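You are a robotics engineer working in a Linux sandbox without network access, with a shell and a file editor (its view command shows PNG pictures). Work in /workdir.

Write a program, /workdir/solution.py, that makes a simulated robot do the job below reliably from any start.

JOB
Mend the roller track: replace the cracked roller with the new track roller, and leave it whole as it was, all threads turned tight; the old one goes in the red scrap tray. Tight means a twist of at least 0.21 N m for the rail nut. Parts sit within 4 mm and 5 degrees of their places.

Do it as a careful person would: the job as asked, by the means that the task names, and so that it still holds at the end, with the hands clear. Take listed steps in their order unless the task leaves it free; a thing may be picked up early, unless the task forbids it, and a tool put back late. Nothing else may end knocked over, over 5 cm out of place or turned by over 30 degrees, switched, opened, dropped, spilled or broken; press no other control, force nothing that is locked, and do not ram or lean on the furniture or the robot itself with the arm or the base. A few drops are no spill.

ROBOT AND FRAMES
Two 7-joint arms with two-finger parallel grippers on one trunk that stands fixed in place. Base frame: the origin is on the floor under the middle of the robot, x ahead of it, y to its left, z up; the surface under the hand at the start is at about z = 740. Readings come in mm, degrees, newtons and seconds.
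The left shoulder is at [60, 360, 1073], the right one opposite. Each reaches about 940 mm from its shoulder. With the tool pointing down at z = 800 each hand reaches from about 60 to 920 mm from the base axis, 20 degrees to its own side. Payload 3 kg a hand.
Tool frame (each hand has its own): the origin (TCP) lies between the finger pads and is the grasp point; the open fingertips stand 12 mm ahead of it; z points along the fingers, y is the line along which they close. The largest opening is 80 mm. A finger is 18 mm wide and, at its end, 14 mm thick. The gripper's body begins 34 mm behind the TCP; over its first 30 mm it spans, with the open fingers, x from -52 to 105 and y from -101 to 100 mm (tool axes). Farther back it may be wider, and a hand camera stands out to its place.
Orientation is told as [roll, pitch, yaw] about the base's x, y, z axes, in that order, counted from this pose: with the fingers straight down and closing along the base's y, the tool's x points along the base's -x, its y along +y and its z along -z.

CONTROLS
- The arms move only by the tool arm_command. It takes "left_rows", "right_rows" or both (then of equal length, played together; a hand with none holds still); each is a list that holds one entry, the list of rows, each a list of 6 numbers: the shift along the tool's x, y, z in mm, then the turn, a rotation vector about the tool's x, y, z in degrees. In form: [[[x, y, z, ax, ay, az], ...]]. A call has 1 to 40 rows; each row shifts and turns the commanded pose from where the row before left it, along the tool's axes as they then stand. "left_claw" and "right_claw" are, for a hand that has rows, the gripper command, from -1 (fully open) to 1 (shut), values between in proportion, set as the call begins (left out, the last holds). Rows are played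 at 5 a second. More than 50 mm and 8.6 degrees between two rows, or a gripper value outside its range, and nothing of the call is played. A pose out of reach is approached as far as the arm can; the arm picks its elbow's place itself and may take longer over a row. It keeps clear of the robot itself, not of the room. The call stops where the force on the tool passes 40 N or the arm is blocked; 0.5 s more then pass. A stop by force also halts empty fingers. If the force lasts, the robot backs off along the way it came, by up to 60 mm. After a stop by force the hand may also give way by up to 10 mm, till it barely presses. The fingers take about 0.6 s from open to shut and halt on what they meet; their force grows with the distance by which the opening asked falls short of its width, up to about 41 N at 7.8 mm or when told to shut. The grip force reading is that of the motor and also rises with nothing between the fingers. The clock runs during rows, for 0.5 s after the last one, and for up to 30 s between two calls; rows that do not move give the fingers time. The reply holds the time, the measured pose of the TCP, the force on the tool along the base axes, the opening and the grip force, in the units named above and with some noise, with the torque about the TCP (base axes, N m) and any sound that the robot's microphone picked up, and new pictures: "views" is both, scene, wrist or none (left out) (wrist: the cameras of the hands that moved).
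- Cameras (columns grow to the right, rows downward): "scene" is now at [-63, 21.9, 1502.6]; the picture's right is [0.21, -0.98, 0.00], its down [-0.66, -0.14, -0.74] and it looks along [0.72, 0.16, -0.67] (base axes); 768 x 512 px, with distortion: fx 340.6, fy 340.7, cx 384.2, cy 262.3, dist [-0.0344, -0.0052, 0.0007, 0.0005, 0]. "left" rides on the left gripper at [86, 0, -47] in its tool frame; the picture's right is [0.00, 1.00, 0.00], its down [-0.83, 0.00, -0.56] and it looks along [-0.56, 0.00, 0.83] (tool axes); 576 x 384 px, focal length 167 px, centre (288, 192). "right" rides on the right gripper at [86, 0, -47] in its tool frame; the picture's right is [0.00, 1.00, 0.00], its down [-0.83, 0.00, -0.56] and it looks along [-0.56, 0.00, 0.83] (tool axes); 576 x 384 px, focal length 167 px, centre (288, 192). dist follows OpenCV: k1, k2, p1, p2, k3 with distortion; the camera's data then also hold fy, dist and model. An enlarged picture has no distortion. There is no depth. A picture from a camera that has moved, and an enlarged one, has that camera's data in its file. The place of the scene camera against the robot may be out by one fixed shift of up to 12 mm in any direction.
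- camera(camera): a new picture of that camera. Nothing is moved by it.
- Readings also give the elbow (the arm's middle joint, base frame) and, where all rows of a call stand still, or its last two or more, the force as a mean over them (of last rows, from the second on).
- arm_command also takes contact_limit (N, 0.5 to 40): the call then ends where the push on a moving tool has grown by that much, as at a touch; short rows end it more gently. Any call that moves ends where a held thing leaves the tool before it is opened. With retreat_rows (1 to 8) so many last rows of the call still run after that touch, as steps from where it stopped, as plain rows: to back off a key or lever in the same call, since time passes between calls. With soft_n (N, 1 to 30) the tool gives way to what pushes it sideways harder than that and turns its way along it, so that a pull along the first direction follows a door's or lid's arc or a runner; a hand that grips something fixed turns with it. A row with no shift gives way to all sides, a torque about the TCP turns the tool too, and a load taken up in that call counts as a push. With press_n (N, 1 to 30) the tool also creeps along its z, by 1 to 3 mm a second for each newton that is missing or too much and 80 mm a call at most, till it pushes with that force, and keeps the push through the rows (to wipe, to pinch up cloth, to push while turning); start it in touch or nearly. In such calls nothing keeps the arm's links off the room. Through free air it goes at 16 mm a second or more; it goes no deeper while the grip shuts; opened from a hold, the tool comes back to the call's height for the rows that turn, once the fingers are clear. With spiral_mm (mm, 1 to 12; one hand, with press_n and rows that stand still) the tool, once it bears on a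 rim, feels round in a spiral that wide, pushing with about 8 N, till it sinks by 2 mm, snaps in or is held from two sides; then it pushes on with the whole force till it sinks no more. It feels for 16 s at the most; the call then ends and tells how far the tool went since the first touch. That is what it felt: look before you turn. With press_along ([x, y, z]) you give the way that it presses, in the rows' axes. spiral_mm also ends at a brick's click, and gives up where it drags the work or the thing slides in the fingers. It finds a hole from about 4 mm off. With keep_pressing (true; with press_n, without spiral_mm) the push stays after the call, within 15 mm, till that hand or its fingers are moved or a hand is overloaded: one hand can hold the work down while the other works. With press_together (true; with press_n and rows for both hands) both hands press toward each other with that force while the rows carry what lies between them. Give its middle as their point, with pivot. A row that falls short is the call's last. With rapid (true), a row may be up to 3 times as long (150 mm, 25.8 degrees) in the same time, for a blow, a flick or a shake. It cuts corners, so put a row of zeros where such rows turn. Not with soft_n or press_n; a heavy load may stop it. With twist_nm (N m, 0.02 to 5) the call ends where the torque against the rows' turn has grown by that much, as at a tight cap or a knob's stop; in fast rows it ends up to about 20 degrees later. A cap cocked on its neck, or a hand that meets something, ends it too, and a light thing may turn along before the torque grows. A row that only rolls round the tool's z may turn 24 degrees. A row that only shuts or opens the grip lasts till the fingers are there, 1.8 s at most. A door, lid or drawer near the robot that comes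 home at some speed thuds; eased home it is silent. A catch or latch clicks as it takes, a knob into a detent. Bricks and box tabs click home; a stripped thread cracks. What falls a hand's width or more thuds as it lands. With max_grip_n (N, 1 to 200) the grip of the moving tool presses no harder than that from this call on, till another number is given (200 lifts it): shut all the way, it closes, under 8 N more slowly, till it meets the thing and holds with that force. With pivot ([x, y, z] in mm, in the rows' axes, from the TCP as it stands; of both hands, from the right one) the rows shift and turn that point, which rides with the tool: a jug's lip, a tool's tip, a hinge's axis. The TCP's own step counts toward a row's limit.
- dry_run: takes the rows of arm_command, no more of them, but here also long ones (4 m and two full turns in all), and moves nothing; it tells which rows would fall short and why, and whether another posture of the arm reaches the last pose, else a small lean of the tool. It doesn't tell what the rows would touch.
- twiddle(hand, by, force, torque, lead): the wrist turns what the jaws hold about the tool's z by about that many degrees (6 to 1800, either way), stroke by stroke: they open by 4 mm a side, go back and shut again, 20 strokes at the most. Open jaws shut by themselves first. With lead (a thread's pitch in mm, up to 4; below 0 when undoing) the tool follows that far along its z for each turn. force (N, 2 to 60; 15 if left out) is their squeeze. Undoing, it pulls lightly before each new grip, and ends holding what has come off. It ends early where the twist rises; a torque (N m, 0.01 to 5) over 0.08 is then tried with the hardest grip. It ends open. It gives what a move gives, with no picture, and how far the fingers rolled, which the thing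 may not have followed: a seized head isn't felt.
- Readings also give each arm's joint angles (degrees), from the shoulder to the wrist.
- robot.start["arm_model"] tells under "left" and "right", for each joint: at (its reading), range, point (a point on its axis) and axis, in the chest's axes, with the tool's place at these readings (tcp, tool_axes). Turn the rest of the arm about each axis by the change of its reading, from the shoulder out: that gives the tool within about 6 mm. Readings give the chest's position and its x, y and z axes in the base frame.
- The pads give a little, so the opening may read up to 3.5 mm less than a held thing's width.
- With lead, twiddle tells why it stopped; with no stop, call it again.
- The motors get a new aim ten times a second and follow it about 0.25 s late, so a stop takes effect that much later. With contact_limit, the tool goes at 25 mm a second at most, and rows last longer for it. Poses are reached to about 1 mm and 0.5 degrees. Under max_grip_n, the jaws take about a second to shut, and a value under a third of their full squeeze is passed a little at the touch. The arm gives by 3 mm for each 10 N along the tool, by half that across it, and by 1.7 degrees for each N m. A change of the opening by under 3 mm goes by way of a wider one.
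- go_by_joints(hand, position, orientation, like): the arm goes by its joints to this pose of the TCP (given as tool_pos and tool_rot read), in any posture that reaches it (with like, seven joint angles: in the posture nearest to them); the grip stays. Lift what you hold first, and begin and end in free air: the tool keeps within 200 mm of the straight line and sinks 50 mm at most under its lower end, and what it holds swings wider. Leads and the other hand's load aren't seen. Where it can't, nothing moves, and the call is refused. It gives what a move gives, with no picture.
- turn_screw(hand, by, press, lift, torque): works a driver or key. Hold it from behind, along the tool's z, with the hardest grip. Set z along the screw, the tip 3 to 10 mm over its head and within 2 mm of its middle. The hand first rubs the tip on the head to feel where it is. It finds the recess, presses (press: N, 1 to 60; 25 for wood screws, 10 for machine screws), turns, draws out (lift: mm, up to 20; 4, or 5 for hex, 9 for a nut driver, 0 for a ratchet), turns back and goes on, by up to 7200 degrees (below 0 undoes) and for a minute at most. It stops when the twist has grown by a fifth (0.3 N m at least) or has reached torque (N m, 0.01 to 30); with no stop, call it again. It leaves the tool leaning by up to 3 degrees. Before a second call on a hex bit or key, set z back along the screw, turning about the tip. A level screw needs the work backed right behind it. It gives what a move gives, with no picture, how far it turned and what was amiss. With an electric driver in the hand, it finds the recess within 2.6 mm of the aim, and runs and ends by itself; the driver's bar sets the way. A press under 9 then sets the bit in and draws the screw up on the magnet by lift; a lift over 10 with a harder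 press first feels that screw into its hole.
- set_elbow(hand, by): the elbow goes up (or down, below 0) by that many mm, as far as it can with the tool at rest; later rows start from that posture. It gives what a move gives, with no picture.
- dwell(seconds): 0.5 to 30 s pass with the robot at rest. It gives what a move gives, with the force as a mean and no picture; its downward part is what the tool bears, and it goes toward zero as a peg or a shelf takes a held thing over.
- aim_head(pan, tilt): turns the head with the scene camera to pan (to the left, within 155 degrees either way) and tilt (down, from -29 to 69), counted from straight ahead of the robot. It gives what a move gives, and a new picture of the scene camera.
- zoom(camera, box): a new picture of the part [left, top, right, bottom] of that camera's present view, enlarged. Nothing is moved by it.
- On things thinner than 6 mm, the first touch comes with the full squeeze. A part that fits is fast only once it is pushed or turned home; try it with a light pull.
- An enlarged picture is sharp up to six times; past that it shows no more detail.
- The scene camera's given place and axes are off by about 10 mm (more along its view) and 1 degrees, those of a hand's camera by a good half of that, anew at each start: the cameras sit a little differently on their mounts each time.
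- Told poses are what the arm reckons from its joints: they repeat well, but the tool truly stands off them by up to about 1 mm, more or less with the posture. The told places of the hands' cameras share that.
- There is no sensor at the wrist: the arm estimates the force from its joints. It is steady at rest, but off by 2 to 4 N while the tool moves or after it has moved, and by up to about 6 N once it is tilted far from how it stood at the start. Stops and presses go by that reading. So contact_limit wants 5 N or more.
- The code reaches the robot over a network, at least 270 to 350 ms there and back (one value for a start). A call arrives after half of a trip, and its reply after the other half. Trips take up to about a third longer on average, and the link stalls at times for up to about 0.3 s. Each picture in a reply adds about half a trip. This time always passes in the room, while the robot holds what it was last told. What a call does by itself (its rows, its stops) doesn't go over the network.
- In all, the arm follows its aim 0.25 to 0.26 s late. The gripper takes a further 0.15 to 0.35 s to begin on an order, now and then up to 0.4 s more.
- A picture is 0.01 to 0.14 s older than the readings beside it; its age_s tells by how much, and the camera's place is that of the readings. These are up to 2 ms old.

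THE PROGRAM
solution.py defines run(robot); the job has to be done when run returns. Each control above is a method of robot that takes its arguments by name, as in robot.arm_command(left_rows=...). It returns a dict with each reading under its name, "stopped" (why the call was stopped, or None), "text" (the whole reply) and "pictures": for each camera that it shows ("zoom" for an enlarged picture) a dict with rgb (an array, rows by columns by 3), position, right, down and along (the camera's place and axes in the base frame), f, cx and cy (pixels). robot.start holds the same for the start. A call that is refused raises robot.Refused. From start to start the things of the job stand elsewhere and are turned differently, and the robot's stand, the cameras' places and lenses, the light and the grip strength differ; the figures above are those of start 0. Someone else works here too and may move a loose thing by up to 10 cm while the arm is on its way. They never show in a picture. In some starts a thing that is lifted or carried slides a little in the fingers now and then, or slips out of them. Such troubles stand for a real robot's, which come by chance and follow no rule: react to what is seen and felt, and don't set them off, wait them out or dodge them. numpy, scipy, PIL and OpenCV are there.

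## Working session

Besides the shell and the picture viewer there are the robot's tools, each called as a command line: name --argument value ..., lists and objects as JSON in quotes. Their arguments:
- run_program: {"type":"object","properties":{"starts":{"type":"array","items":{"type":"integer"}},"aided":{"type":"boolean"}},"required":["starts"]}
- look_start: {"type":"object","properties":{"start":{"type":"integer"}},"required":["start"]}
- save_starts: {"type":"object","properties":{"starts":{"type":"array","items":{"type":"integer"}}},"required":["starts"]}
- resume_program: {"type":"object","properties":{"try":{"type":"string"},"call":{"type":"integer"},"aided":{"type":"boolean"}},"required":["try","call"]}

Start 0 reads:
clock: 0.0
left_tool_pos: [482.9, 329.9, 1092.2]
left_tool_rot: [0.0, 0.1, -0.1]
left_contact_force: [0.0, 0.0, 0.0]
left_wrist_torque: [0.0, 0.0, 0.0]
left_width: 79.9
left_finger_force: 0.0
left_joint angles: [-1.3, -22.5, 5.0, 138.9, 2.2, 63.6, 2.2]
left_elbow: [15.0, 352.0, 1395.9]
right_tool_pos: [568.7, -159.2, 1097.5]
right_tool_rot: [0.0, 0.0, 0.1]
right_contact_force: [0.0, 0.0, 0.0]
right_wrist_torque: [0.0, 0.0, 0.0]
right_width: 79.9
right_finger_force: 0.1
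right_joint angles: [13.9, -1.3, 7.6, 116.1, 0.2, 65.1, 21.4]
right_elbow: [130.0, -331.1, 1390.8]
chest position: [0.0, -0.3, 1072.9]
chest axes: [[1.0, 0.0, 0.0], [0.0, 1.0, 0.0], [0.0, 0.0, 1.0]]
head pan, tilt: [12.2, 42.4]
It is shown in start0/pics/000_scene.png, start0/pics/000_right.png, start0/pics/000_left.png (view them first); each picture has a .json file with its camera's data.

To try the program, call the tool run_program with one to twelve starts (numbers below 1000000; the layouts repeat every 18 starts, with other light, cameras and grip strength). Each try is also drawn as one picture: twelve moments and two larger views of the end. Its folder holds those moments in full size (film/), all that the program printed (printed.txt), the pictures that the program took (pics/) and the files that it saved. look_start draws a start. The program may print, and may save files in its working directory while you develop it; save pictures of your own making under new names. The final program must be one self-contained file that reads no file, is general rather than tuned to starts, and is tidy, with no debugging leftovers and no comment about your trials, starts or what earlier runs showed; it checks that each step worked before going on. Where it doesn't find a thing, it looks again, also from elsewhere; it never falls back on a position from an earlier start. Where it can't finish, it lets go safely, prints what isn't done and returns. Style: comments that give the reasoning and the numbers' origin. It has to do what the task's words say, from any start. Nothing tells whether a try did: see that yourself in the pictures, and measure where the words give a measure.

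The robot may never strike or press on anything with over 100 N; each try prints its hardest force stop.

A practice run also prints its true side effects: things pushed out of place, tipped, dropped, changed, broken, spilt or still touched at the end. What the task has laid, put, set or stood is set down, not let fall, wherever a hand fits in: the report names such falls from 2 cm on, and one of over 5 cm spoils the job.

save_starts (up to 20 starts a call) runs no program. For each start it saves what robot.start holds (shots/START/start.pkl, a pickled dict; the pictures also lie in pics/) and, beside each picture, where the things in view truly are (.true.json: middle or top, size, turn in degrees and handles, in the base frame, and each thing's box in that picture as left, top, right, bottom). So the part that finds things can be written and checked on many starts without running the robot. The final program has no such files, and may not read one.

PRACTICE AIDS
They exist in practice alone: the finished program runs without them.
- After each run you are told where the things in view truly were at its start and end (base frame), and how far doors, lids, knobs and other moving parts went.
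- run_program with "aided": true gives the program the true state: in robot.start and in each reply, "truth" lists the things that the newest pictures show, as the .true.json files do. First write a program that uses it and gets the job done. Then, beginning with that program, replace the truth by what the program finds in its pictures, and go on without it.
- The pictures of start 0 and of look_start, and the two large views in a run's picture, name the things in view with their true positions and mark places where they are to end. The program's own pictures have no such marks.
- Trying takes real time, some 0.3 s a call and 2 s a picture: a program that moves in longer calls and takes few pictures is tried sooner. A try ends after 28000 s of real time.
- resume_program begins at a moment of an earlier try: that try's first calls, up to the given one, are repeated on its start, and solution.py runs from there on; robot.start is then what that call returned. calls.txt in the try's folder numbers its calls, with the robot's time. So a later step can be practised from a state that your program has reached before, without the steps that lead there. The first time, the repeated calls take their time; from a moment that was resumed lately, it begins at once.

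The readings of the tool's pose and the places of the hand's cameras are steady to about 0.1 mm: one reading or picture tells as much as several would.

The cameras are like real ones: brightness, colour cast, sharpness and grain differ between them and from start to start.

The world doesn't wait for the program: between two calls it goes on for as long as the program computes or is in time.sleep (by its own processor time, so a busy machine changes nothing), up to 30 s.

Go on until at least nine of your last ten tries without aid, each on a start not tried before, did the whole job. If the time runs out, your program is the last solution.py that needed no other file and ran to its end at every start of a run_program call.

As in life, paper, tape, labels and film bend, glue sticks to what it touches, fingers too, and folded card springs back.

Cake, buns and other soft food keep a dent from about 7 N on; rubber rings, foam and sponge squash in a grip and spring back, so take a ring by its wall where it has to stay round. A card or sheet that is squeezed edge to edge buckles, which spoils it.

```bash
cd /workdir && ls -laR . | head -50 && cat start0/pics/*.json
```

```text
.:
total 16
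drwxr-xr-x  4 agent agent 4096 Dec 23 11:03 .
drwxr-xr-x 22 root  root  4096 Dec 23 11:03 ..
drwxr-xr-x  2 agent agent 4096 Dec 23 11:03 pics
drwxr-xr-x  3 agent agent 4096 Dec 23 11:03 start0

./pics:
total 8
drwxr-xr-x 2 agent agent 4096 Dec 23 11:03 .
drwxr-xr-x 4 agent agent 4096 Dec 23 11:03 ..

./start0:
total 12
drwxr-xr-x 3 agent agent 4096 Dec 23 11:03 .
drwxr-xr-x 4 agent agent 4096 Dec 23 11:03 ..
drwxr-xr-x 2 agent agent 4096 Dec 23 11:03 pics

./start0/pics:
total 1236
drwxr-xr-x 2 agent agent   4096 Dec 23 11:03 .
drwxr-xr-x 3 agent agent   4096 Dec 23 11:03 ..
-rw-r--r-- 1 agent agent    194 Jan  1  1970 000_left.json
-rw-r--r-- 1 agent agent 322601 Jan  1  1970 000_left.png
-rw-r--r-- 1 agent agent    195 Jan  1  1970 000_right.json
-rw-r--r-- 1 agent agent 325276 Jan  1  1970 000_right.png
-rw-r--r-- 1 agent agent    274 Jan  1  1970 000_scene.json
-rw-r--r-- 1 agent agent 590653 Jan  1  1970 000_scene.png
{"position": [397.0, 329.9, 1139.2], "right": [0.0001, 1.0, -0.0008], "down": [0.8276, 0.0004, 0.5613], "along": [0.5613, -0.0007, -0.8276], "f": 166.7, "cx": 288.0, "cy": 192.0, "age_s": 0.048}{"position": [482.2, -159.0, 1144.1], "right": [-0.0022, 1.0, -0.0002], "down": [0.8269, 0.0019, 0.5624], "along": [0.5624, 0.0011, -0.8269], "f": 166.7, "cx": 288.0, "cy": 192.0, "age_s": 0.043}{"position": [-63.0, 21.9, 1502.6], "right": [0.2119, -0.9773, 0.0], "down": [-0.6586, -0.1428, -0.7388], "along": [0.7221, 0.1565, -0.6739], "f": 340.6, "cx": 384.2, "cy": 262.3, "fy": 340.7, "dist": [-0.0344, -0.0052, 0.0007, 0.0005, 0], "model": "radial", "age_s": 0.021}
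```

View /workdir/start0/pics/000_scene.png

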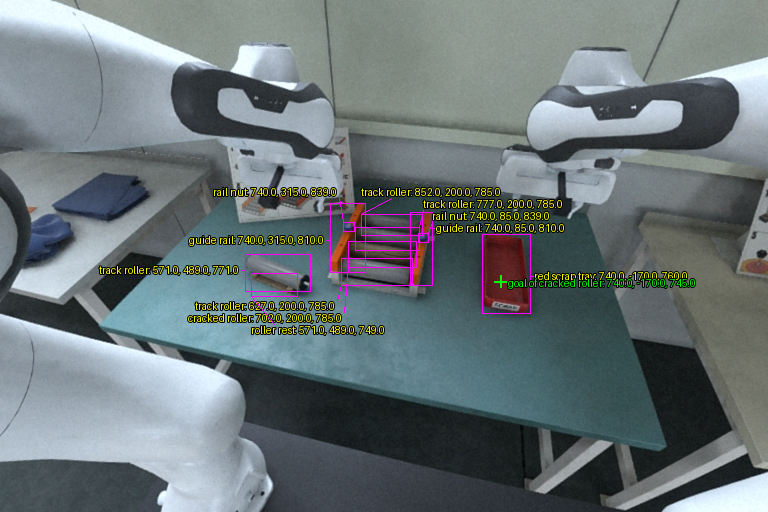

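View /workdir/start0/pics/000_right.png

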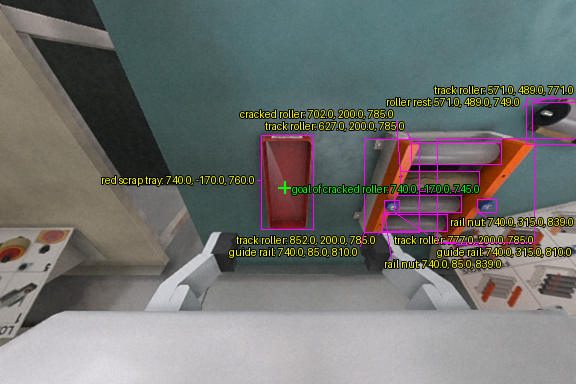

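View /workdir/start0/pics/000_left.png

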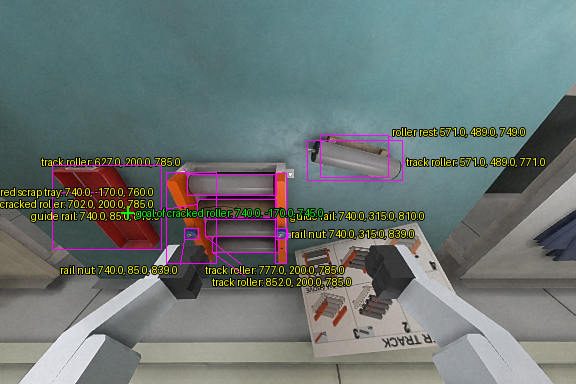

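save_starts --starts '[0,1,2,3,4,5,6,7,8,9,10,11,12,13,14,15,16,17]'

```text
shots/0: start.pkl, pics/000_scene.true.json, pics/000_right.true.json, pics/000_left.true.json
shots/1: start.pkl, pics/000_scene.true.json, pics/000_right.true.json, pics/000_left.true.json
shots/2: start.pkl, pics/000_scene.true.json, pics/000_right.true.json, pics/000_left.true.json
shots/3: start.pkl, pics/000_scene.true.json, pics/000_right.true.json, pics/000_left.true.json
shots/4: start.pkl, pics/000_scene.true.json, pics/000_right.true.json, pics/000_left.true.json
shots/5: start.pkl, pics/000_scene.true.json, pics/000_right.true.json, pics/000_left.true.json
shots/6: start.pkl, pics/000_scene.true.json, pics/000_right.true.json, pics/000_left.true.json
shots/7: start.pkl, pics/000_scene.true.json, pics/000_right.true.json, pics/000_left.true.json
shots/8: start.pkl, pics/000_scene.true.json, pics/000_right.true.json, pics/000_left.true.json
shots/9: start.pkl, pics/000_scene.true.json, pics/000_right.true.json, pics/000_left.true.json
shots/10: start.pkl, pics/000_scene.true.json, pics/000_right.true.json, pics/000_left.true.json
shots/11: start.pkl, pics/000_scene.true.json, pics/000_right.true.json, pics/000_left.true.json
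shots/12: start.pkl, pics/000_scene.true.json, pics/000_right.true.json, pics/000_left.true.json
shots/13: start.pkl, pics/000_scene.true.json, pics/000_right.true.json, pics/000_left.true.json
shots/14: start.pkl, pics/000_scene.true.json, pics/000_right.true.json, pics/000_left.true.json
shots/15: start.pkl, pics/000_scene.true.json, pics/000_right.true.json, pics/000_left.true.json
shots/16: start.pkl, pics/000_scene.true.json, pics/000_right.true.json, pics/000_left.true.json
shots/17: start.pkl, pics/000_scene.true.json, pics/000_right.true.json, pics/000_left.true.json
```

```bash
cd /workdir && ls -R shots | head -40; cat shots/0/pics/*scene*.true.json; nproc; free -g; python3 -c "import cv2, scipy, numpy, sys; print(cv2.__version__, scipy.__version__, numpy.__version__, sys.version)"; pip list 2>/dev/null
```

```text
shots:
0
1
10
11
12
13
14
15
16
17
2
3
4
5
6
7
8
9

shots/0:
pics
start.pkl

shots/0/pics:
000_left.json
000_left.png
000_left.true.json
000_right.json
000_right.png
000_right.true.json
000_scene.json
000_scene.png
000_scene.true.json

shots/1:
pics
start.pkl

shots/1/pics:
{"time_s": 0.0, "things": [{"name": "track roller", "centre": [627.0, 200.0, 785.0], "size": [233.0, 50.0, 50.0], "yaw": -90.0, "tilt": 0, "foot_top_z": [760.0, 810.0], "box": [341, 258, 412, 285]}, {"name": "track roller", "centre": [571.0, 489.0, 771.0], "size": [233.0, 50.0, 50.0], "yaw": -103.0, "tilt": 0, "foot_top_z": [746.0, 796.0], "box": [245, 254, 310, 291]}, {"name": "track roller", "centre": [777.0, 200.0, 785.0], "size": [233.0, 50.0, 50.0], "yaw": -90.0, "tilt": 0, "foot_top_z": [760.0, 810.0], "box": [355, 227, 419, 250]}, {"name": "track roller", "centre": [852.0, 200.0, 785.0], "size": [233.0, 50.0, 50.0], "yaw": -90.0, "tilt": 0, "foot_top_z": [760.0, 810.0], "box":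 [361, 214, 422, 235]}, {"name": "guide rail", "centre": [740.0, 315.0, 810.0], "size": [22.0, 296.0, 40.0], "yaw": -90.0, "tilt": 0, "foot_top_z": [790.0, 830.0], "box": [330, 203, 365, 272]}, {"name": "guide rail", "centre": [740.0, 85.0, 810.0], "size": [22.0, 296.0, 40.0], "yaw": -90.0, "tilt": 0, "foot_top_z": [790.0, 830.0], "box": [410, 212, 432, 285]}, {"name": "rail nut", "centre": [740.0, 315.0, 839.0], "size": [30.0, 30.0, 18.0], "yaw": -90.0, "tilt": 0, "foot_top_z": [830.0, 848.0], "box": [343, 222, 354, 231]}, {"name": "rail nut", "centre": [740.0, 85.0, 839.0], "size": [30.0, 30.0, 18.0], "yaw": -90.0, "tilt": 0, "foot_top_z": [830.0, 848.0], "box": [418, 233, 428, 242]}, {"name": "cracked roller", "centre": [702.0, 200.0, 785.0], "size": [233.0, 50.0, 50.0], "yaw": -90.0, "tilt": 0, "foot_top_z": [760.0, 810.0], "box": [348, 241, 416, 267]}, {"name": "red scrap tray", "top": [740.0, -170.0, 745.0], "size": [112.0, 282.0], "yaw": -90.0}, {"name": "red scrap tray", "centre": [740.0, -170.0, 760.0], "size": [120.0, 290.0, 40.0], "yaw": -90.0, "tilt": 0, "foot_top_z": [740.0, 780.0], "box": [482, 234, 530, 313]}, {"name": "roller rest", "centre": [571.0, 489.0, 749.0], "size": [150.0, 70.0, 18.0], "yaw": -103.0, "tilt": 0, "foot_top_z": [740.0, 758.0], "box": [251, 273, 297, 296]}]}2
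               total        used        free      shared  buff/cache   available
Mem:               3           0           3           0           0           3
Swap:              0           0           0
4.12.0 1.16.1 2.3.5 3.13.15 (main, Aug  5 2026, 12:25:43) [GCC 15.3.0]
```

```bash
cd /workdir && mkdir -p dev && cat > dev/lay.py <<'E'
import json,pickle,numpy as np
for s in range(18):
    d=pickle.load(open(f'shots/{s}/start.pkl','rb'))
    T={}
    for c in ['scene','left','right']:
        for t in json.load(open(f'shots/{s}/pics/000_{c}.true.json'))['things']:
            T[(t['name'],tuple(t.get('centre',t.get('top'))))]=t
    print('---',s,d['left_tool_pos'],d['right_tool_pos'],d['head pan, tilt'],d['chest position'])
    for k,t in sorted(T.items()):
        print('   ',k,t['size'],t['yaw'],t.get('handles',''))
d=pickle.load(open(f'shots/0/start.pkl','rb'))
for k,v in d.items():
    if k!='pictures': print(k,':',v)
print({k:{a:(b if a!='rgb' else b.shape) for a,b in v.items()} for k,v in d['pictures'].items()})
E
python3 dev/lay.py
python3 - <<'E'
from PIL import Image
for n in range(2):
    W=Image.new('RGB',(768*3,512*3))
    for i in range(9):
        W.paste(Image.open(f'/workdir/shots/{n*9+i}/pics/000_scene.png'),((i%3)*768,(i//3)*512))
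    W.save(f'/workdir/dev/m{n}.png')
E
```

```text
--- 0 [482.9, 329.9, 1092.2] [568.7, -159.2, 1097.5] [12.2, 42.4] [0.0, -0.3, 1072.9]
    ('cracked roller', (702.0, 200.0, 785.0)) [233.0, 50.0, 50.0] -90.0 
    ('guide rail', (740.0, 85.0, 810.0)) [22.0, 296.0, 40.0] -90.0 
    ('guide rail', (740.0, 315.0, 810.0)) [22.0, 296.0, 40.0] -90.0 
    ('rail nut', (740.0, 85.0, 839.0)) [30.0, 30.0, 18.0] -90.0 
    ('rail nut', (740.0, 315.0, 839.0)) [30.0, 30.0, 18.0] -90.0 
    ('red scrap tray', (740.0, -170.0, 745.0)) [112.0, 282.0] -90.0 
    ('red scrap tray', (740.0, -170.0, 760.0)) [120.0, 290.0, 40.0] -90.0 
    ('roller rest', (571.0, 489.0, 749.0)) [150.0, 70.0, 18.0] -103.0 
    ('track roller', (571.0, 489.0, 771.0)) [233.0, 50.0, 50.0] -103.0 
    ('track roller', (627.0, 200.0, 785.0)) [233.0, 50.0, 50.0] -90.0 
    ('track roller', (777.0, 200.0, 785.0)) [233.0, 50.0, 50.0] -90.0 
    ('track roller', (852.0, 200.0, 785.0)) [233.0, 50.0, 50.0] -90.0 
--- 1 [472.7, 322.4, 1046.4] [547.2, -185.4, 1099.2] [2.6, 30.3] [-0.1, -0.2, 1073.1]
    ('cracked roller', (753.0, 150.0, 785.0)) [233.0, 50.0, 50.0] -90.0 
    ('guide rail', (790.0, 35.0, 810.0)) [22.0, 296.0, 40.0] -90.0 
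    ('guide rail', (790.0, 265.0, 810.0)) [22.0, 296.0, 40.0] -90.0 
    ('rail nut', (790.0, 35.0, 839.0)) [30.0, 30.0, 18.0] -90.0 
    ('rail nut', (790.0, 265.0, 839.0)) [30.0, 30.0, 18.0] -90.0 
    ('red scrap tray', (790.0, -220.0, 745.0)) [112.0, 282.0] -90.0 
    ('red scrap tray', (790.0, -220.0, 760.0)) [120.0, 290.0, 40.0] -90.0 
    ('roller rest', (710.0, 470.0, 749.0)) [150.0, 70.0, 18.0] -90.0 
    ('track roller', (678.0, 150.0, 785.0)) [233.0, 50.0, 50.0] -90.0 
    ('track roller', (828.0, 150.0, 785.0)) [233.0, 50.0, 50.0] -90.0 
    ('track roller', (860.0, 457.0, 765.0)) [233.0, 50.0, 50.0] 67.0 
    ('track roller', (903.0, 150.0, 785.0)) [233.0, 50.0, 50.0] -90.0 
--- 2 [468.7, 408.0, 1092.0] [574.7, -131.4, 1031.3] [10.2, 45.2] [0.1, -0.2, 1072.9]
    ('cracked roller', (652.0, 200.0, 785.0)) [233.0, 50.0, 50.0] -90.0 
    ('guide rail', (690.0, 85.0, 810.0)) [22.0, 296.0, 40.0] -90.0 
    ('guide rail', (690.0, 315.0, 810.0)) [22.0, 296.0, 40.0] -90.0 
    ('rail nut', (690.0, 85.0, 839.0)) [30.0, 30.0, 18.0] -90.0 
    ('rail nut', (690.0, 315.0, 839.0)) [30.0, 30.0, 18.0] -90.0 
    ('red scrap tray', (690.0, -170.0, 745.0)) [112.0, 282.0] -90.0 
    ('red scrap tray', (690.0, -170.0, 760.0)) [120.0, 290.0, 40.0] -90.0 
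    ('roller rest', (643.0, 493.0, 749.0)) [150.0, 70.0, 18.0] -54.0 
    ('track roller', (577.0, 200.0, 785.0)) [233.0, 50.0, 50.0] -90.0 
    ('track roller', (643.0, 493.0, 771.0)) [233.0, 50.0, 50.0] -54.0 
    ('track roller', (727.0, 200.0, 785.0)) [233.0, 50.0, 50.0] -90.0 
    ('track roller', (802.0, 200.0, 785.0)) [233.0, 50.0, 50.0] -90.0 
--- 3 [587.1, 341.7, 1082.3] [529.8, -165.4, 1046.6] [13.2, 45.3] [0.0, -0.1, 1073.1]
    ('cracked roller', (653.0, 150.0, 785.0)) [233.0, 50.0, 50.0] -90.0 
    ('guide rail', (690.0, 35.0, 810.0)) [22.0, 296.0, 40.0] -90.0 
    ('guide rail', (690.0, 265.0, 810.0)) [22.0, 296.0, 40.0] -90.0 
    ('rail nut', (690.0, 35.0, 839.0)) [30.0, 30.0, 18.0] -90.0 
    ('rail nut', (690.0, 265.0, 839.0)) [30.0, 30.0, 18.0] -90.0 
    ('red scrap tray', (690.0, -220.0, 745.0)) [112.0, 282.0] -90.0 
    ('red scrap tray', (690.0, -220.0, 760.0)) [120.0, 290.0, 40.0] -90.0 
    ('roller rest', (610.0, 470.0, 749.0)) [150.0, 70.0, 18.0] -90.0 
    ('track roller', (463.0, 471.0, 765.0)) [233.0, 50.0, 50.0] 94.0 
    ('track roller', (578.0, 150.0, 785.0)) [233.0, 50.0, 50.0] -90.0 
    ('track roller', (728.0, 150.0, 785.0)) [233.0, 50.0, 50.0] -90.0 
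    ('track roller', (803.0, 150.0, 785.0)) [233.0, 50.0, 50.0] -90.0 
--- 4 [576.8, 345.2, 1096.1] [595.3, -213.4, 1047.3] [4.6, 45.3] [0.1, -0.1, 1072.9]
    ('cracked roller', (653.0, 100.0, 785.0)) [233.0, 50.0, 50.0] -90.0 
    ('guide rail', (690.0, -15.0, 810.0)) [22.0, 296.0, 40.0] -90.0 
    ('guide rail', (690.0, 215.0, 810.0)) [22.0, 296.0, 40.0] -90.0 
    ('rail nut', (690.0, -15.0, 839.0)) [30.0, 30.0, 18.0] -90.0 
    ('rail nut', (690.0, 215.0, 839.0)) [30.0, 30.0, 18.0] -90.0 
    ('red scrap tray', (690.0, -270.0, 745.0)) [112.0, 282.0] -90.0 
    ('red scrap tray', (690.0, -270.0, 760.0)) [120.0, 290.0, 40.0] -90.0 
    ('roller rest', (610.0, 420.0, 749.0)) [150.0, 70.0, 18.0] -90.0 
    ('track roller', (578.0, 100.0, 785.0)) [233.0, 50.0, 50.0] -90.0 
    ('track roller', (719.0, 300.0, 765.0)) [233.0, 50.0, 50.0] 1.0 
    ('track roller', (728.0, 100.0, 785.0)) [233.0, 50.0, 50.0] -90.0 
    ('track roller', (803.0, 100.0, 785.0)) [233.0, 50.0, 50.0] -90.0 
--- 5 [545.5, 360.6, 1111.4] [636.1, -143.1, 1029.3] [2.2, 43.3] [0.1, 0.1, 1073.0]
    ('cracked roller', (703.0, 150.0, 785.0)) [233.0, 50.0, 50.0] -90.0 
    ('guide rail', (740.0, 35.0, 810.0)) [22.0, 296.0, 40.0] -90.0 
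    ('guide rail', (740.0, 265.0, 810.0)) [22.0, 296.0, 40.0] -90.0 
    ('rail nut', (740.0, 35.0, 839.0)) [30.0, 30.0, 18.0] -90.0 
    ('rail nut', (740.0, 265.0, 839.0)) [30.0, 30.0, 18.0] -90.0 
    ('red scrap tray', (740.0, -220.0, 745.0)) [112.0, 282.0] -90.0 
    ('red scrap tray', (740.0, -220.0, 760.0)) [120.0, 290.0, 40.0] -90.0 
    ('roller rest', (660.0, 470.0, 749.0)) [150.0, 70.0, 18.0] -90.0 
    ('track roller', (628.0, 150.0, 785.0)) [233.0, 50.0, 50.0] -90.0 
    ('track roller', (733.0, 332.0, 765.0)) [233.0, 50.0, 50.0] -5.0 
    ('track roller', (778.0, 150.0, 785.0)) [233.0, 50.0, 50.0] -90.0 
    ('track roller', (853.0, 150.0, 785.0)) [233.0, 50.0, 50.0] -90.0 
--- 6 [490.4, 301.0, 1132.4] [538.3, -132.6, 1033.4] [11.6, 46.8] [-0.2, 0.0, 1073.1]
    ('cracked roller', (652.0, 150.0, 785.0)) [233.0, 50.0, 50.0] -90.0 
    ('guide rail', (690.0, 35.0, 810.0)) [22.0, 296.0, 40.0] -90.0 
    ('guide rail', (690.0, 265.0, 810.0)) [22.0, 296.0, 40.0] -90.0 
    ('rail nut', (690.0, 35.0, 839.0)) [30.0, 30.0, 18.0] -90.0 
    ('rail nut', (690.0, 265.0, 839.0)) [30.0, 30.0, 18.0] -90.0 
    ('red scrap tray', (690.0, -220.0, 745.0)) [112.0, 282.0] -90.0 
    ('red scrap tray', (690.0, -220.0, 760.0)) [120.0, 290.0, 40.0] -90.0 
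    ('roller rest', (610.0, 470.0, 749.0)) [150.0, 70.0, 18.0] -90.0 
    ('track roller', (449.0, 386.0, 765.0)) [233.0, 50.0, 50.0] -117.0 
    ('track roller', (577.0, 150.0, 785.0)) [233.0, 50.0, 50.0] -90.0 
    ('track roller', (727.0, 150.0, 785.0)) [233.0, 50.0, 50.0] -90.0 
    ('track roller', (802.0, 150.0, 785.0)) [233.0, 50.0, 50.0] -90.0 
--- 7 [569.5, 370.2, 1031.0] [483.0, -184.9, 1130.9] [4.6, 43.2] [-0.2, 0.1, 1073.0]
    ('cracked roller', (653.0, 100.0, 785.0)) [233.0, 50.0, 50.0] -90.0 
    ('guide rail', (690.0, -15.0, 810.0)) [22.0, 296.0, 40.0] -90.0 
    ('guide rail', (690.0, 215.0, 810.0)) [22.0, 296.0, 40.0] -90.0 
    ('leaflet', (845.0, 521.0, 873.0)) [420.0, 193.0, 265.0] -98.0 
    ('rail nut', (690.0, -15.0, 839.0)) [30.0, 30.0, 18.0] -90.0 
    ('rail nut', (690.0, 215.0, 839.0)) [30.0, 30.0, 18.0] -90.0 
    ('red scrap tray', (690.0, -270.0, 745.0)) [112.0, 282.0] -90.0 
    ('red scrap tray', (690.0, -270.0, 760.0)) [120.0, 290.0, 40.0] -90.0 
    ('roller rest', (566.0, 387.0, 749.0)) [150.0, 70.0, 18.0] -88.0 
    ('track roller', (566.0, 387.0, 771.0)) [233.0, 50.0, 50.0] -88.0 
    ('track roller', (578.0, 100.0, 785.0)) [233.0, 50.0, 50.0] -90.0 
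    ('track roller', (728.0, 100.0, 785.0)) [233.0, 50.0, 50.0] -90.0 
    ('track roller', (803.0, 100.0, 785.0)) [233.0, 50.0, 50.0] -90.0 
--- 8 [511.8, 438.0, 1048.2] [408.2, -42.2, 1053.2] [4.9, 42.1] [-0.0, -0.1, 1072.9]
    ('cracked roller', (702.0, 200.0, 785.0)) [233.0, 50.0, 50.0] -90.0 
    ('guide rail', (740.0, 85.0, 810.0)) [22.0, 296.0, 40.0] -90.0 
    ('guide rail', (740.0, 315.0, 810.0)) [22.0, 296.0, 40.0] -90.0 
    ('rail nut', (740.0, 85.0, 839.0)) [30.0, 30.0, 18.0] -90.0 
    ('rail nut', (740.0, 315.0, 839.0)) [30.0, 30.0, 18.0] -90.0 
    ('red scrap tray', (740.0, -170.0, 745.0)) [112.0, 282.0] -90.0 
    ('roller rest', (726.0, 570.0, 749.0)) [150.0, 70.0, 18.0] -84.0 
    ('track roller', (627.0, 200.0, 785.0)) [233.0, 50.0, 50.0] -90.0 
    ('track roller', (726.0, 570.0, 771.0)) [233.0, 50.0, 50.0] -84.0 
    ('track roller', (777.0, 200.0, 785.0)) [233.0, 50.0, 50.0] -90.0 
    ('track roller', (852.0, 200.0, 785.0)) [233.0, 50.0, 50.0] -90.0 
--- 9 [476.9, 461.3, 1073.3] [483.3, -39.7, 1041.5] [10.7, 43.0] [-0.1, 0.0, 1073.0]
    ('cracked roller', (703.0, 250.0, 785.0)) [233.0, 50.0, 50.0] -90.0 
    ('guide rail', (740.0, 135.0, 810.0)) [22.0, 296.0, 40.0] -90.0 
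    ('guide rail', (740.0, 365.0, 810.0)) [22.0, 296.0, 40.0] -90.0 
    ('rail nut', (740.0, 135.0, 839.0)) [30.0, 30.0, 18.0] -90.0 
    ('rail nut', (740.0, 365.0, 839.0)) [30.0, 30.0, 18.0] -90.0 
    ('red scrap tray', (740.0, -120.0, 745.0)) [112.0, 282.0] -90.0 
    ('red scrap tray', (740.0, -120.0, 760.0)) [120.0, 290.0, 40.0] -90.0 
    ('roller rest', (660.0, 606.0, 749.0)) [150.0, 70.0, 18.0] -63.0 
    ('track roller', (628.0, 250.0, 785.0)) [233.0, 50.0, 50.0] -90.0 
    ('track roller', (660.0, 606.0, 771.0)) [233.0, 50.0, 50.0] -63.0 
    ('track roller', (778.0, 250.0, 785.0)) [233.0, 50.0, 50.0] -90.0 
    ('track roller', (853.0, 250.0, 785.0)) [233.0, 50.0, 50.0] -90.0 
--- 10 [465.7, 346.9, 1093.7] [669.1, -124.3, 1041.7] [13.1, 46.2] [0.1, 0.0, 1072.9]
    ('cracked roller', (652.0, 150.0, 785.0)) [233.0, 50.0, 50.0] -90.0 
    ('guide rail', (690.0, 35.0, 810.0)) [22.0, 296.0, 40.0] -90.0 
    ('guide rail', (690.0, 265.0, 810.0)) [22.0, 296.0, 40.0] -90.0 
    ('rail nut', (690.0, 35.0, 839.0)) [30.0, 30.0, 18.0] -90.0 
    ('rail nut', (690.0, 265.0, 839.0)) [30.0, 30.0, 18.0] -90.0 
    ('red scrap tray', (690.0, -220.0, 745.0)) [112.0, 282.0] -90.0 
    ('red scrap tray', (690.0, -220.0, 760.0)) [120.0, 290.0, 40.0] -90.0 
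    ('roller rest', (496.0, 413.0, 749.0)) [150.0, 70.0, 18.0] -57.0 
    ('track roller', (496.0, 413.0, 771.0)) [233.0, 50.0, 50.0] -57.0 
    ('track roller', (577.0, 150.0, 785.0)) [233.0, 50.0, 50.0] -90.0 
    ('track roller', (727.0, 150.0, 785.0)) [233.0, 50.0, 50.0] -90.0 
    ('track roller', (802.0, 150.0, 785.0)) [233.0, 50.0, 50.0] -90.0 
--- 11 [506.6, 349.2, 1064.6] [620.9, -114.5, 1064.7] [12.7, 47.6] [0.1, -0.0, 1073.0]
    ('cracked roller', (653.0, 200.0, 785.0)) [233.0, 50.0, 50.0] -90.0 
    ('guide rail', (690.0, 85.0, 810.0)) [22.0, 296.0, 40.0] -90.0 
    ('guide rail', (690.0, 315.0, 810.0)) [22.0, 296.0, 40.0] -90.0 
    ('rail nut', (690.0, 85.0, 839.0)) [30.0, 30.0, 18.0] -90.0 
    ('rail nut', (690.0, 315.0, 839.0)) [30.0, 30.0, 18.0] -90.0 
    ('red scrap tray', (690.0, -170.0, 745.0)) [112.0, 282.0] -90.0 
    ('red scrap tray', (690.0, -170.0, 760.0)) [120.0, 290.0, 40.0] -90.0 
    ('roller rest', (610.0, 520.0, 749.0)) [150.0, 70.0, 18.0] -90.0 
    ('track roller', (409.0, 410.0, 765.0)) [233.0, 50.0, 50.0] 66.0 
    ('track roller', (578.0, 200.0, 785.0)) [233.0, 50.0, 50.0] -90.0 
    ('track roller', (728.0, 200.0, 785.0)) [233.0, 50.0, 50.0] -90.0 
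    ('track roller', (803.0, 200.0, 785.0)) [233.0, 50.0, 50.0] -90.0 
--- 12 [483.3, 335.1, 1128.3] [632.1, -165.0, 1057.8] [5.5, 42.4] [-0.1, 0.1, 1073.1]
    ('cracked roller', (703.0, 200.0, 785.0)) [233.0, 50.0, 50.0] -90.0 
    ('guide rail', (740.0, 85.0, 810.0)) [22.0, 296.0, 40.0] -90.0 
    ('guide rail', (740.0, 315.0, 810.0)) [22.0, 296.0, 40.0] -90.0 
    ('rail nut', (740.0, 85.0, 839.0)) [30.0, 30.0, 18.0] -90.0 
    ('rail nut', (740.0, 315.0, 839.0)) [30.0, 30.0, 18.0] -90.0 
    ('red scrap tray', (740.0, -170.0, 745.0)) [112.0, 282.0] -90.0 
    ('red scrap tray', (740.0, -170.0, 760.0)) [120.0, 290.0, 40.0] -90.0 
    ('track roller', (628.0, 200.0, 785.0)) [233.0, 50.0, 50.0] -90.0 
    ('track roller', (775.0, 522.0, 771.0)) [233.0, 50.0, 50.0] -68.0 
    ('track roller', (778.0, 200.0, 785.0)) [233.0, 50.0, 50.0] -90.0 
    ('track roller', (853.0, 200.0, 785.0)) [233.0, 50.0, 50.0] -90.0 
--- 13 [618.7, 207.7, 1103.1] [571.2, -233.5, 1075.3] [0.9, 45.9] [-0.1, -0.1, 1073.0]
    ('cracked roller', (603.0, 50.0, 785.0)) [233.0, 50.0, 50.0] -90.0 
    ('guide rail', (640.0, -65.0, 810.0)) [22.0, 296.0, 40.0] -90.0 
    ('guide rail', (640.0, 165.0, 810.0)) [22.0, 296.0, 40.0] -90.0 
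    ('leaflet', (858.0, 470.0, 873.0)) [420.0, 193.0, 265.0] -84.0 
    ('rail nut', (640.0, -65.0, 839.0)) [30.0, 30.0, 18.0] -90.0 
    ('rail nut', (640.0, 165.0, 839.0)) [30.0, 30.0, 18.0] -90.0 
    ('red scrap tray', (640.0, -320.0, 745.0)) [112.0, 282.0] -90.0 
    ('red scrap tray', (640.0, -320.0, 760.0)) [120.0, 290.0, 40.0] -90.0 
    ('roller rest', (560.0, 370.0, 749.0)) [150.0, 70.0, 18.0] -90.0 
    ('track roller', (528.0, 50.0, 785.0)) [233.0, 50.0, 50.0] -90.0 
    ('track roller', (669.0, 325.0, 765.0)) [233.0, 50.0, 50.0] 74.0 
    ('track roller', (678.0, 50.0, 785.0)) [233.0, 50.0, 50.0] -90.0 
    ('track roller', (753.0, 50.0, 785.0)) [233.0, 50.0, 50.0] -90.0 
--- 14 [419.2, 348.5, 1131.7] [407.3, -49.3, 1090.8] [0.3, 43.7] [-0.1, -0.0, 1072.9]
    ('cracked roller', (702.0, 200.0, 785.0)) [233.0, 50.0, 50.0] -90.0 
    ('guide rail', (740.0, 85.0, 810.0)) [22.0, 296.0, 40.0] -90.0 
    ('guide rail', (740.0, 315.0, 810.0)) [22.0, 296.0, 40.0] -90.0 
    ('rail nut', (740.0, 85.0, 839.0)) [30.0, 30.0, 18.0] -90.0 
    ('rail nut', (740.0, 315.0, 839.0)) [30.0, 30.0, 18.0] -90.0 
    ('red scrap tray', (740.0, -170.0, 745.0)) [112.0, 282.0] -90.0 
    ('track roller', (627.0, 200.0, 785.0)) [233.0, 50.0, 50.0] -90.0 
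    ('track roller', (777.0, 200.0, 785.0)) [233.0, 50.0, 50.0] -90.0 
    ('track roller', (799.0, 554.0, 771.0)) [233.0, 50.0, 50.0] -114.0 
    ('track roller', (852.0, 200.0, 785.0)) [233.0, 50.0, 50.0] -90.0 
--- 15 [459.2, 338.9, 1109.3] [569.9, -131.3, 1071.4] [5.4, 45.8] [0.0, -0.1, 1072.9]
    ('cracked roller', (703.0, 150.0, 785.0)) [233.0, 50.0, 50.0] -90.0 
    ('guide rail', (740.0, 35.0, 810.0)) [22.0, 296.0, 40.0] -90.0 
    ('guide rail', (740.0, 265.0, 810.0)) [22.0, 296.0, 40.0] -90.0 
    ('rail nut', (740.0, 35.0, 839.0)) [30.0, 30.0, 18.0] -90.0 
    ('rail nut', (740.0, 265.0, 839.0)) [30.0, 30.0, 18.0] -90.0 
    ('red scrap tray', (740.0, -220.0, 745.0)) [112.0, 282.0] -90.0 
    ('red scrap tray', (740.0, -220.0, 760.0)) [120.0, 290.0, 40.0] -90.0 
    ('roller rest', (660.0, 470.0, 749.0)) [150.0, 70.0, 18.0] -90.0 
    ('track roller', (490.0, 252.0, 765.0)) [233.0, 50.0, 50.0] 102.0 
    ('track roller', (628.0, 150.0, 785.0)) [233.0, 50.0, 50.0] -90.0 
    ('track roller', (778.0, 150.0, 785.0)) [233.0, 50.0, 50.0] -90.0 
    ('track roller', (853.0, 150.0, 785.0)) [233.0, 50.0, 50.0] -90.0 
--- 16 [447.0, 268.3, 1117.0] [668.3, -178.5, 1095.2] [1.5, 43.1] [-0.0, 0.0, 1073.0]
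    ('cracked roller', (703.0, 200.0, 785.0)) [233.0, 50.0, 50.0] -90.0 
    ('guide rail', (740.0, 85.0, 810.0)) [22.0, 296.0, 40.0] -90.0 
    ('guide rail', (740.0, 315.0, 810.0)) [22.0, 296.0, 40.0] -90.0 
    ('rail nut', (740.0, 85.0, 839.0)) [30.0, 30.0, 18.0] -90.0 
    ('rail nut', (740.0, 315.0, 839.0)) [30.0, 30.0, 18.0] -90.0 
    ('red scrap tray', (740.0, -170.0, 745.0)) [112.0, 282.0] -90.0 
    ('red scrap tray', (740.0, -170.0, 760.0)) [120.0, 290.0, 40.0] -90.0 
    ('track roller', (628.0, 200.0, 785.0)) [233.0, 50.0, 50.0] -90.0 
    ('track roller', (778.0, 200.0, 785.0)) [233.0, 50.0, 50.0] -90.0 
    ('track roller', (815.0, 506.0, 765.0)) [233.0, 50.0, 50.0] -93.0 
    ('track roller', (853.0, 200.0, 785.0)) [233.0, 50.0, 50.0] -90.0 
--- 17 [583.4, 319.0, 1031.0] [639.1, -168.2, 1131.7] [13.2, 46.4] [0.2, -0.1, 1073.0]
    ('cracked roller', (602.0, 150.0, 785.0)) [233.0, 50.0, 50.0] -90.0 
    ('guide rail', (640.0, 35.0, 810.0)) [22.0, 296.0, 40.0] -90.0 
    ('guide rail', (640.0, 265.0, 810.0)) [22.0, 296.0, 40.0] -90.0 
    ('leaflet', (843.0, 538.0, 873.0)) [420.0, 193.0, 265.0] -93.0 
    ('rail nut', (640.0, 35.0, 839.0)) [30.0, 30.0, 18.0] -90.0 
    ('rail nut', (640.0, 265.0, 839.0)) [30.0, 30.0, 18.0] -90.0 
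    ('red scrap tray', (640.0, -220.0, 745.0)) [112.0, 282.0] -90.0 
    ('red scrap tray', (640.0, -220.0, 760.0)) [120.0, 290.0, 40.0] -90.0 
    ('roller rest', (630.0, 477.0, 749.0)) [150.0, 70.0, 18.0] -54.0 
    ('track roller', (527.0, 150.0, 785.0)) [233.0, 50.0, 50.0] -90.0 
    ('track roller', (630.0, 477.0, 771.0)) [233.0, 50.0, 50.0] -54.0 
    ('track roller', (677.0, 150.0, 785.0)) [233.0, 50.0, 50.0] -90.0 
    ('track roller', (752.0, 150.0, 785.0)) [233.0, 50.0, 50.0] -90.0 
stopped : None
text : clock: 0.0
left_tool_pos: [482.9, 329.9, 1092.2]
left_tool_rot: [0.0, 0.1, -0.1]
left_contact_force: [0.0, 0.0, 0.0]
left_wrist_torque: [0.0, 0.0, 0.0]
left_width: 79.9
left_finger_force: 0.0
left_joint angles: [-1.3, -22.5, 5.0, 138.9, 2.2, 63.6, 2.2]
left_elbow: [15.0, 352.0, 1395.9]
right_tool_pos: [568.7, -159.2, 1097.5]
right_tool_rot: [0.0, 0.0, 0.1]
right_contact_force: [0.0, 0.0, 0.0]
right_wrist_torque: [0.0, 0.0, 0.0]
right_width: 79.9
right_finger_force: 0.1
right_joint angles: [13.9, -1.3, 7.6, 116.1, 0.2, 65.1, 21.4]
right_elbow: [130.0, -331.1, 1390.8]
chest position: [0.0, -0.3, 1072.9]
chest axes: [[1.0, 0.0, 0.0], [0.0, 1.0, 0.0], [0.0, 0.0, 1.0]]
head pan, tilt: [12.2, 42.4]
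clock : 0.0
left_tool_pos : [482.9, 329.9, 1092.2]
left_tool_rot : [0.0, 0.1, -0.1]
left_contact_force : [0.0, 0.0, 0.0]
left_wrist_torque : [0.0, 0.0, 0.0]
left_width : 79.9
left_finger_force : 0.0
left_joint angles : [-1.3, -22.5, 5.0, 138.9, 2.2, 63.6, 2.2]
left_elbow : [15.0, 352.0, 1395.9]
right_tool_pos : [568.7, -159.2, 1097.5]
right_tool_rot : [0.0, 0.0, 0.1]
right_contact_force : [0.0, 0.0, 0.0]
right_wrist_torque : [0.0, 0.0, 0.0]
right_width : 79.9
right_finger_force : 0.1
right_joint angles : [13.9, -1.3, 7.6, 116.1, 0.2, 65.1, 21.4]
right_elbow : [130.0, -331.1, 1390.8]
chest position : [0.0, -0.3, 1072.9]
chest axes : [[1.0, 0.0, 0.0], [0.0, 1.0, 0.0], [0.0, 0.0, 1.0]]
head pan, tilt : [12.2, 42.4]
arm_model : {'left': {'at': [-1.34, -22.53, 4.96, 138.9, 2.17, 63.64, 2.22], 'range': [[-164.0, 164.0], [-99.0, 99.0], [-164.0, 164.0], [6.0, 174.0], [-164.0, 164.0], [-33.0, 179.0], [-209.0, 119.0]], 'point': [[60.0, 360.0, 0.0], [60.0, 360.0, 0.0], [-61.0, 357.2, 291.9], [15.0, 351.8, 323.4], [395.2, 333.5, 226.3], [395.2, 333.5, 226.3], [483.0, 329.9, 119.2]], 'axis': [[0.0, 0.0, -1.0], [-0.0233, 0.9997, 0.0], [0.383, 0.0089, -0.9237], [0.0566, 0.9978, 0.0331], [-0.8948, 0.036, 0.4451], [0.0398, 0.9992, -0.0008], [0.0013, 0.0008, 1.0]], 'slides': [False, False, False, False, False, False, False], 'tcp': [482.8, 329.8, 19.2], 'tool_axes': [[-1.0, 0.0011, 0.0013], [0.0011, 1.0, -0.0008], [-0.0013, -0.0008, -1.0]]}, 'right': {'at': [13.94, -1.25, 7.56, 116.07, 0.16, 65.15, 21.37], 'range': [[-164.0, 164.0], [-99.0, 99.0], [-164.0, 164.0], [6.0, 174.0], [-164.0, 164.0], [-33.0, 179.0], [-209.0, 119.0]], 'point': [[60.0, -360.0, 0.0], [60.0, -360.0, 0.0], [53.3, -361.7, 315.9], [130.0, -331.4, 317.7], [486.6, -191.3, 231.4], [486.6, -191.3, 231.4], [568.6, -159.1,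 124.4]], 'axis': [[0.0, 0.0, 1.0], [-0.2409, 0.9706, 0.0], [-0.0212, -0.0053, 0.9998], [-0.3664, 0.9304, -0.0029], [0.8449, 0.3314, -0.4198], [-0.3653, 0.9309, -0.0004], [0.0006, -0.0002, -1.0]], 'slides': [False, False, False, False, False, False, False], 'tcp': [568.7, -159.2, 24.4], 'tool_axes': [[-1.0, -0.001, -0.0006], [-0.001, 1.0, -0.0002], [0.0006, -0.0002, -1.0]]}}
{'scene': {'position': array([ -63. ,   21.9, 1502.6]), 'right': array([ 0.2119, -0.9773,  0.    ]), 'down': array([-0.6586, -0.1428, -0.7388]), 'along': array([ 0.7221,  0.1565, -0.6739]), 'f': 340.6, 'cx': 384.2, 'cy': 262.3, 'fy': 340.7, 'dist': array([-0.0344, -0.0052,  0.0007,  0.0005,  0.    ]), 'model': 'radial', 'age_s': 0.021, 'rgb': (512, 768, 3)}, 'right': {'position': array([ 482.2, -159. , 1144.1]), 'right': array([-2.2e-03,  1.0e+00, -2.0e-04]), 'down': array([0.8269, 0.0019, 0.5624]), 'along': array([ 0.5624,  0.0011, -0.8269]), 'f': 166.7, 'cx': 288.0, 'cy': 192.0, 'age_s': 0.043, 'rgb': (384, 576, 3)}, 'left': {'position': array([ 397. ,  329.9, 1139.2]), 'right': array([ 1.e-04,  1.e+00, -8.e-04]), 'down': array([8.276e-01, 4.000e-04, 5.613e-01]), 'along': array([ 5.613e-01, -7.000e-04, -8.276e-01]), 'f': 166.7, 'cx': 288.0, 'cy': 192.0, 'age_s': 0.048, 'rgb': (384, 576, 3)}}
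```

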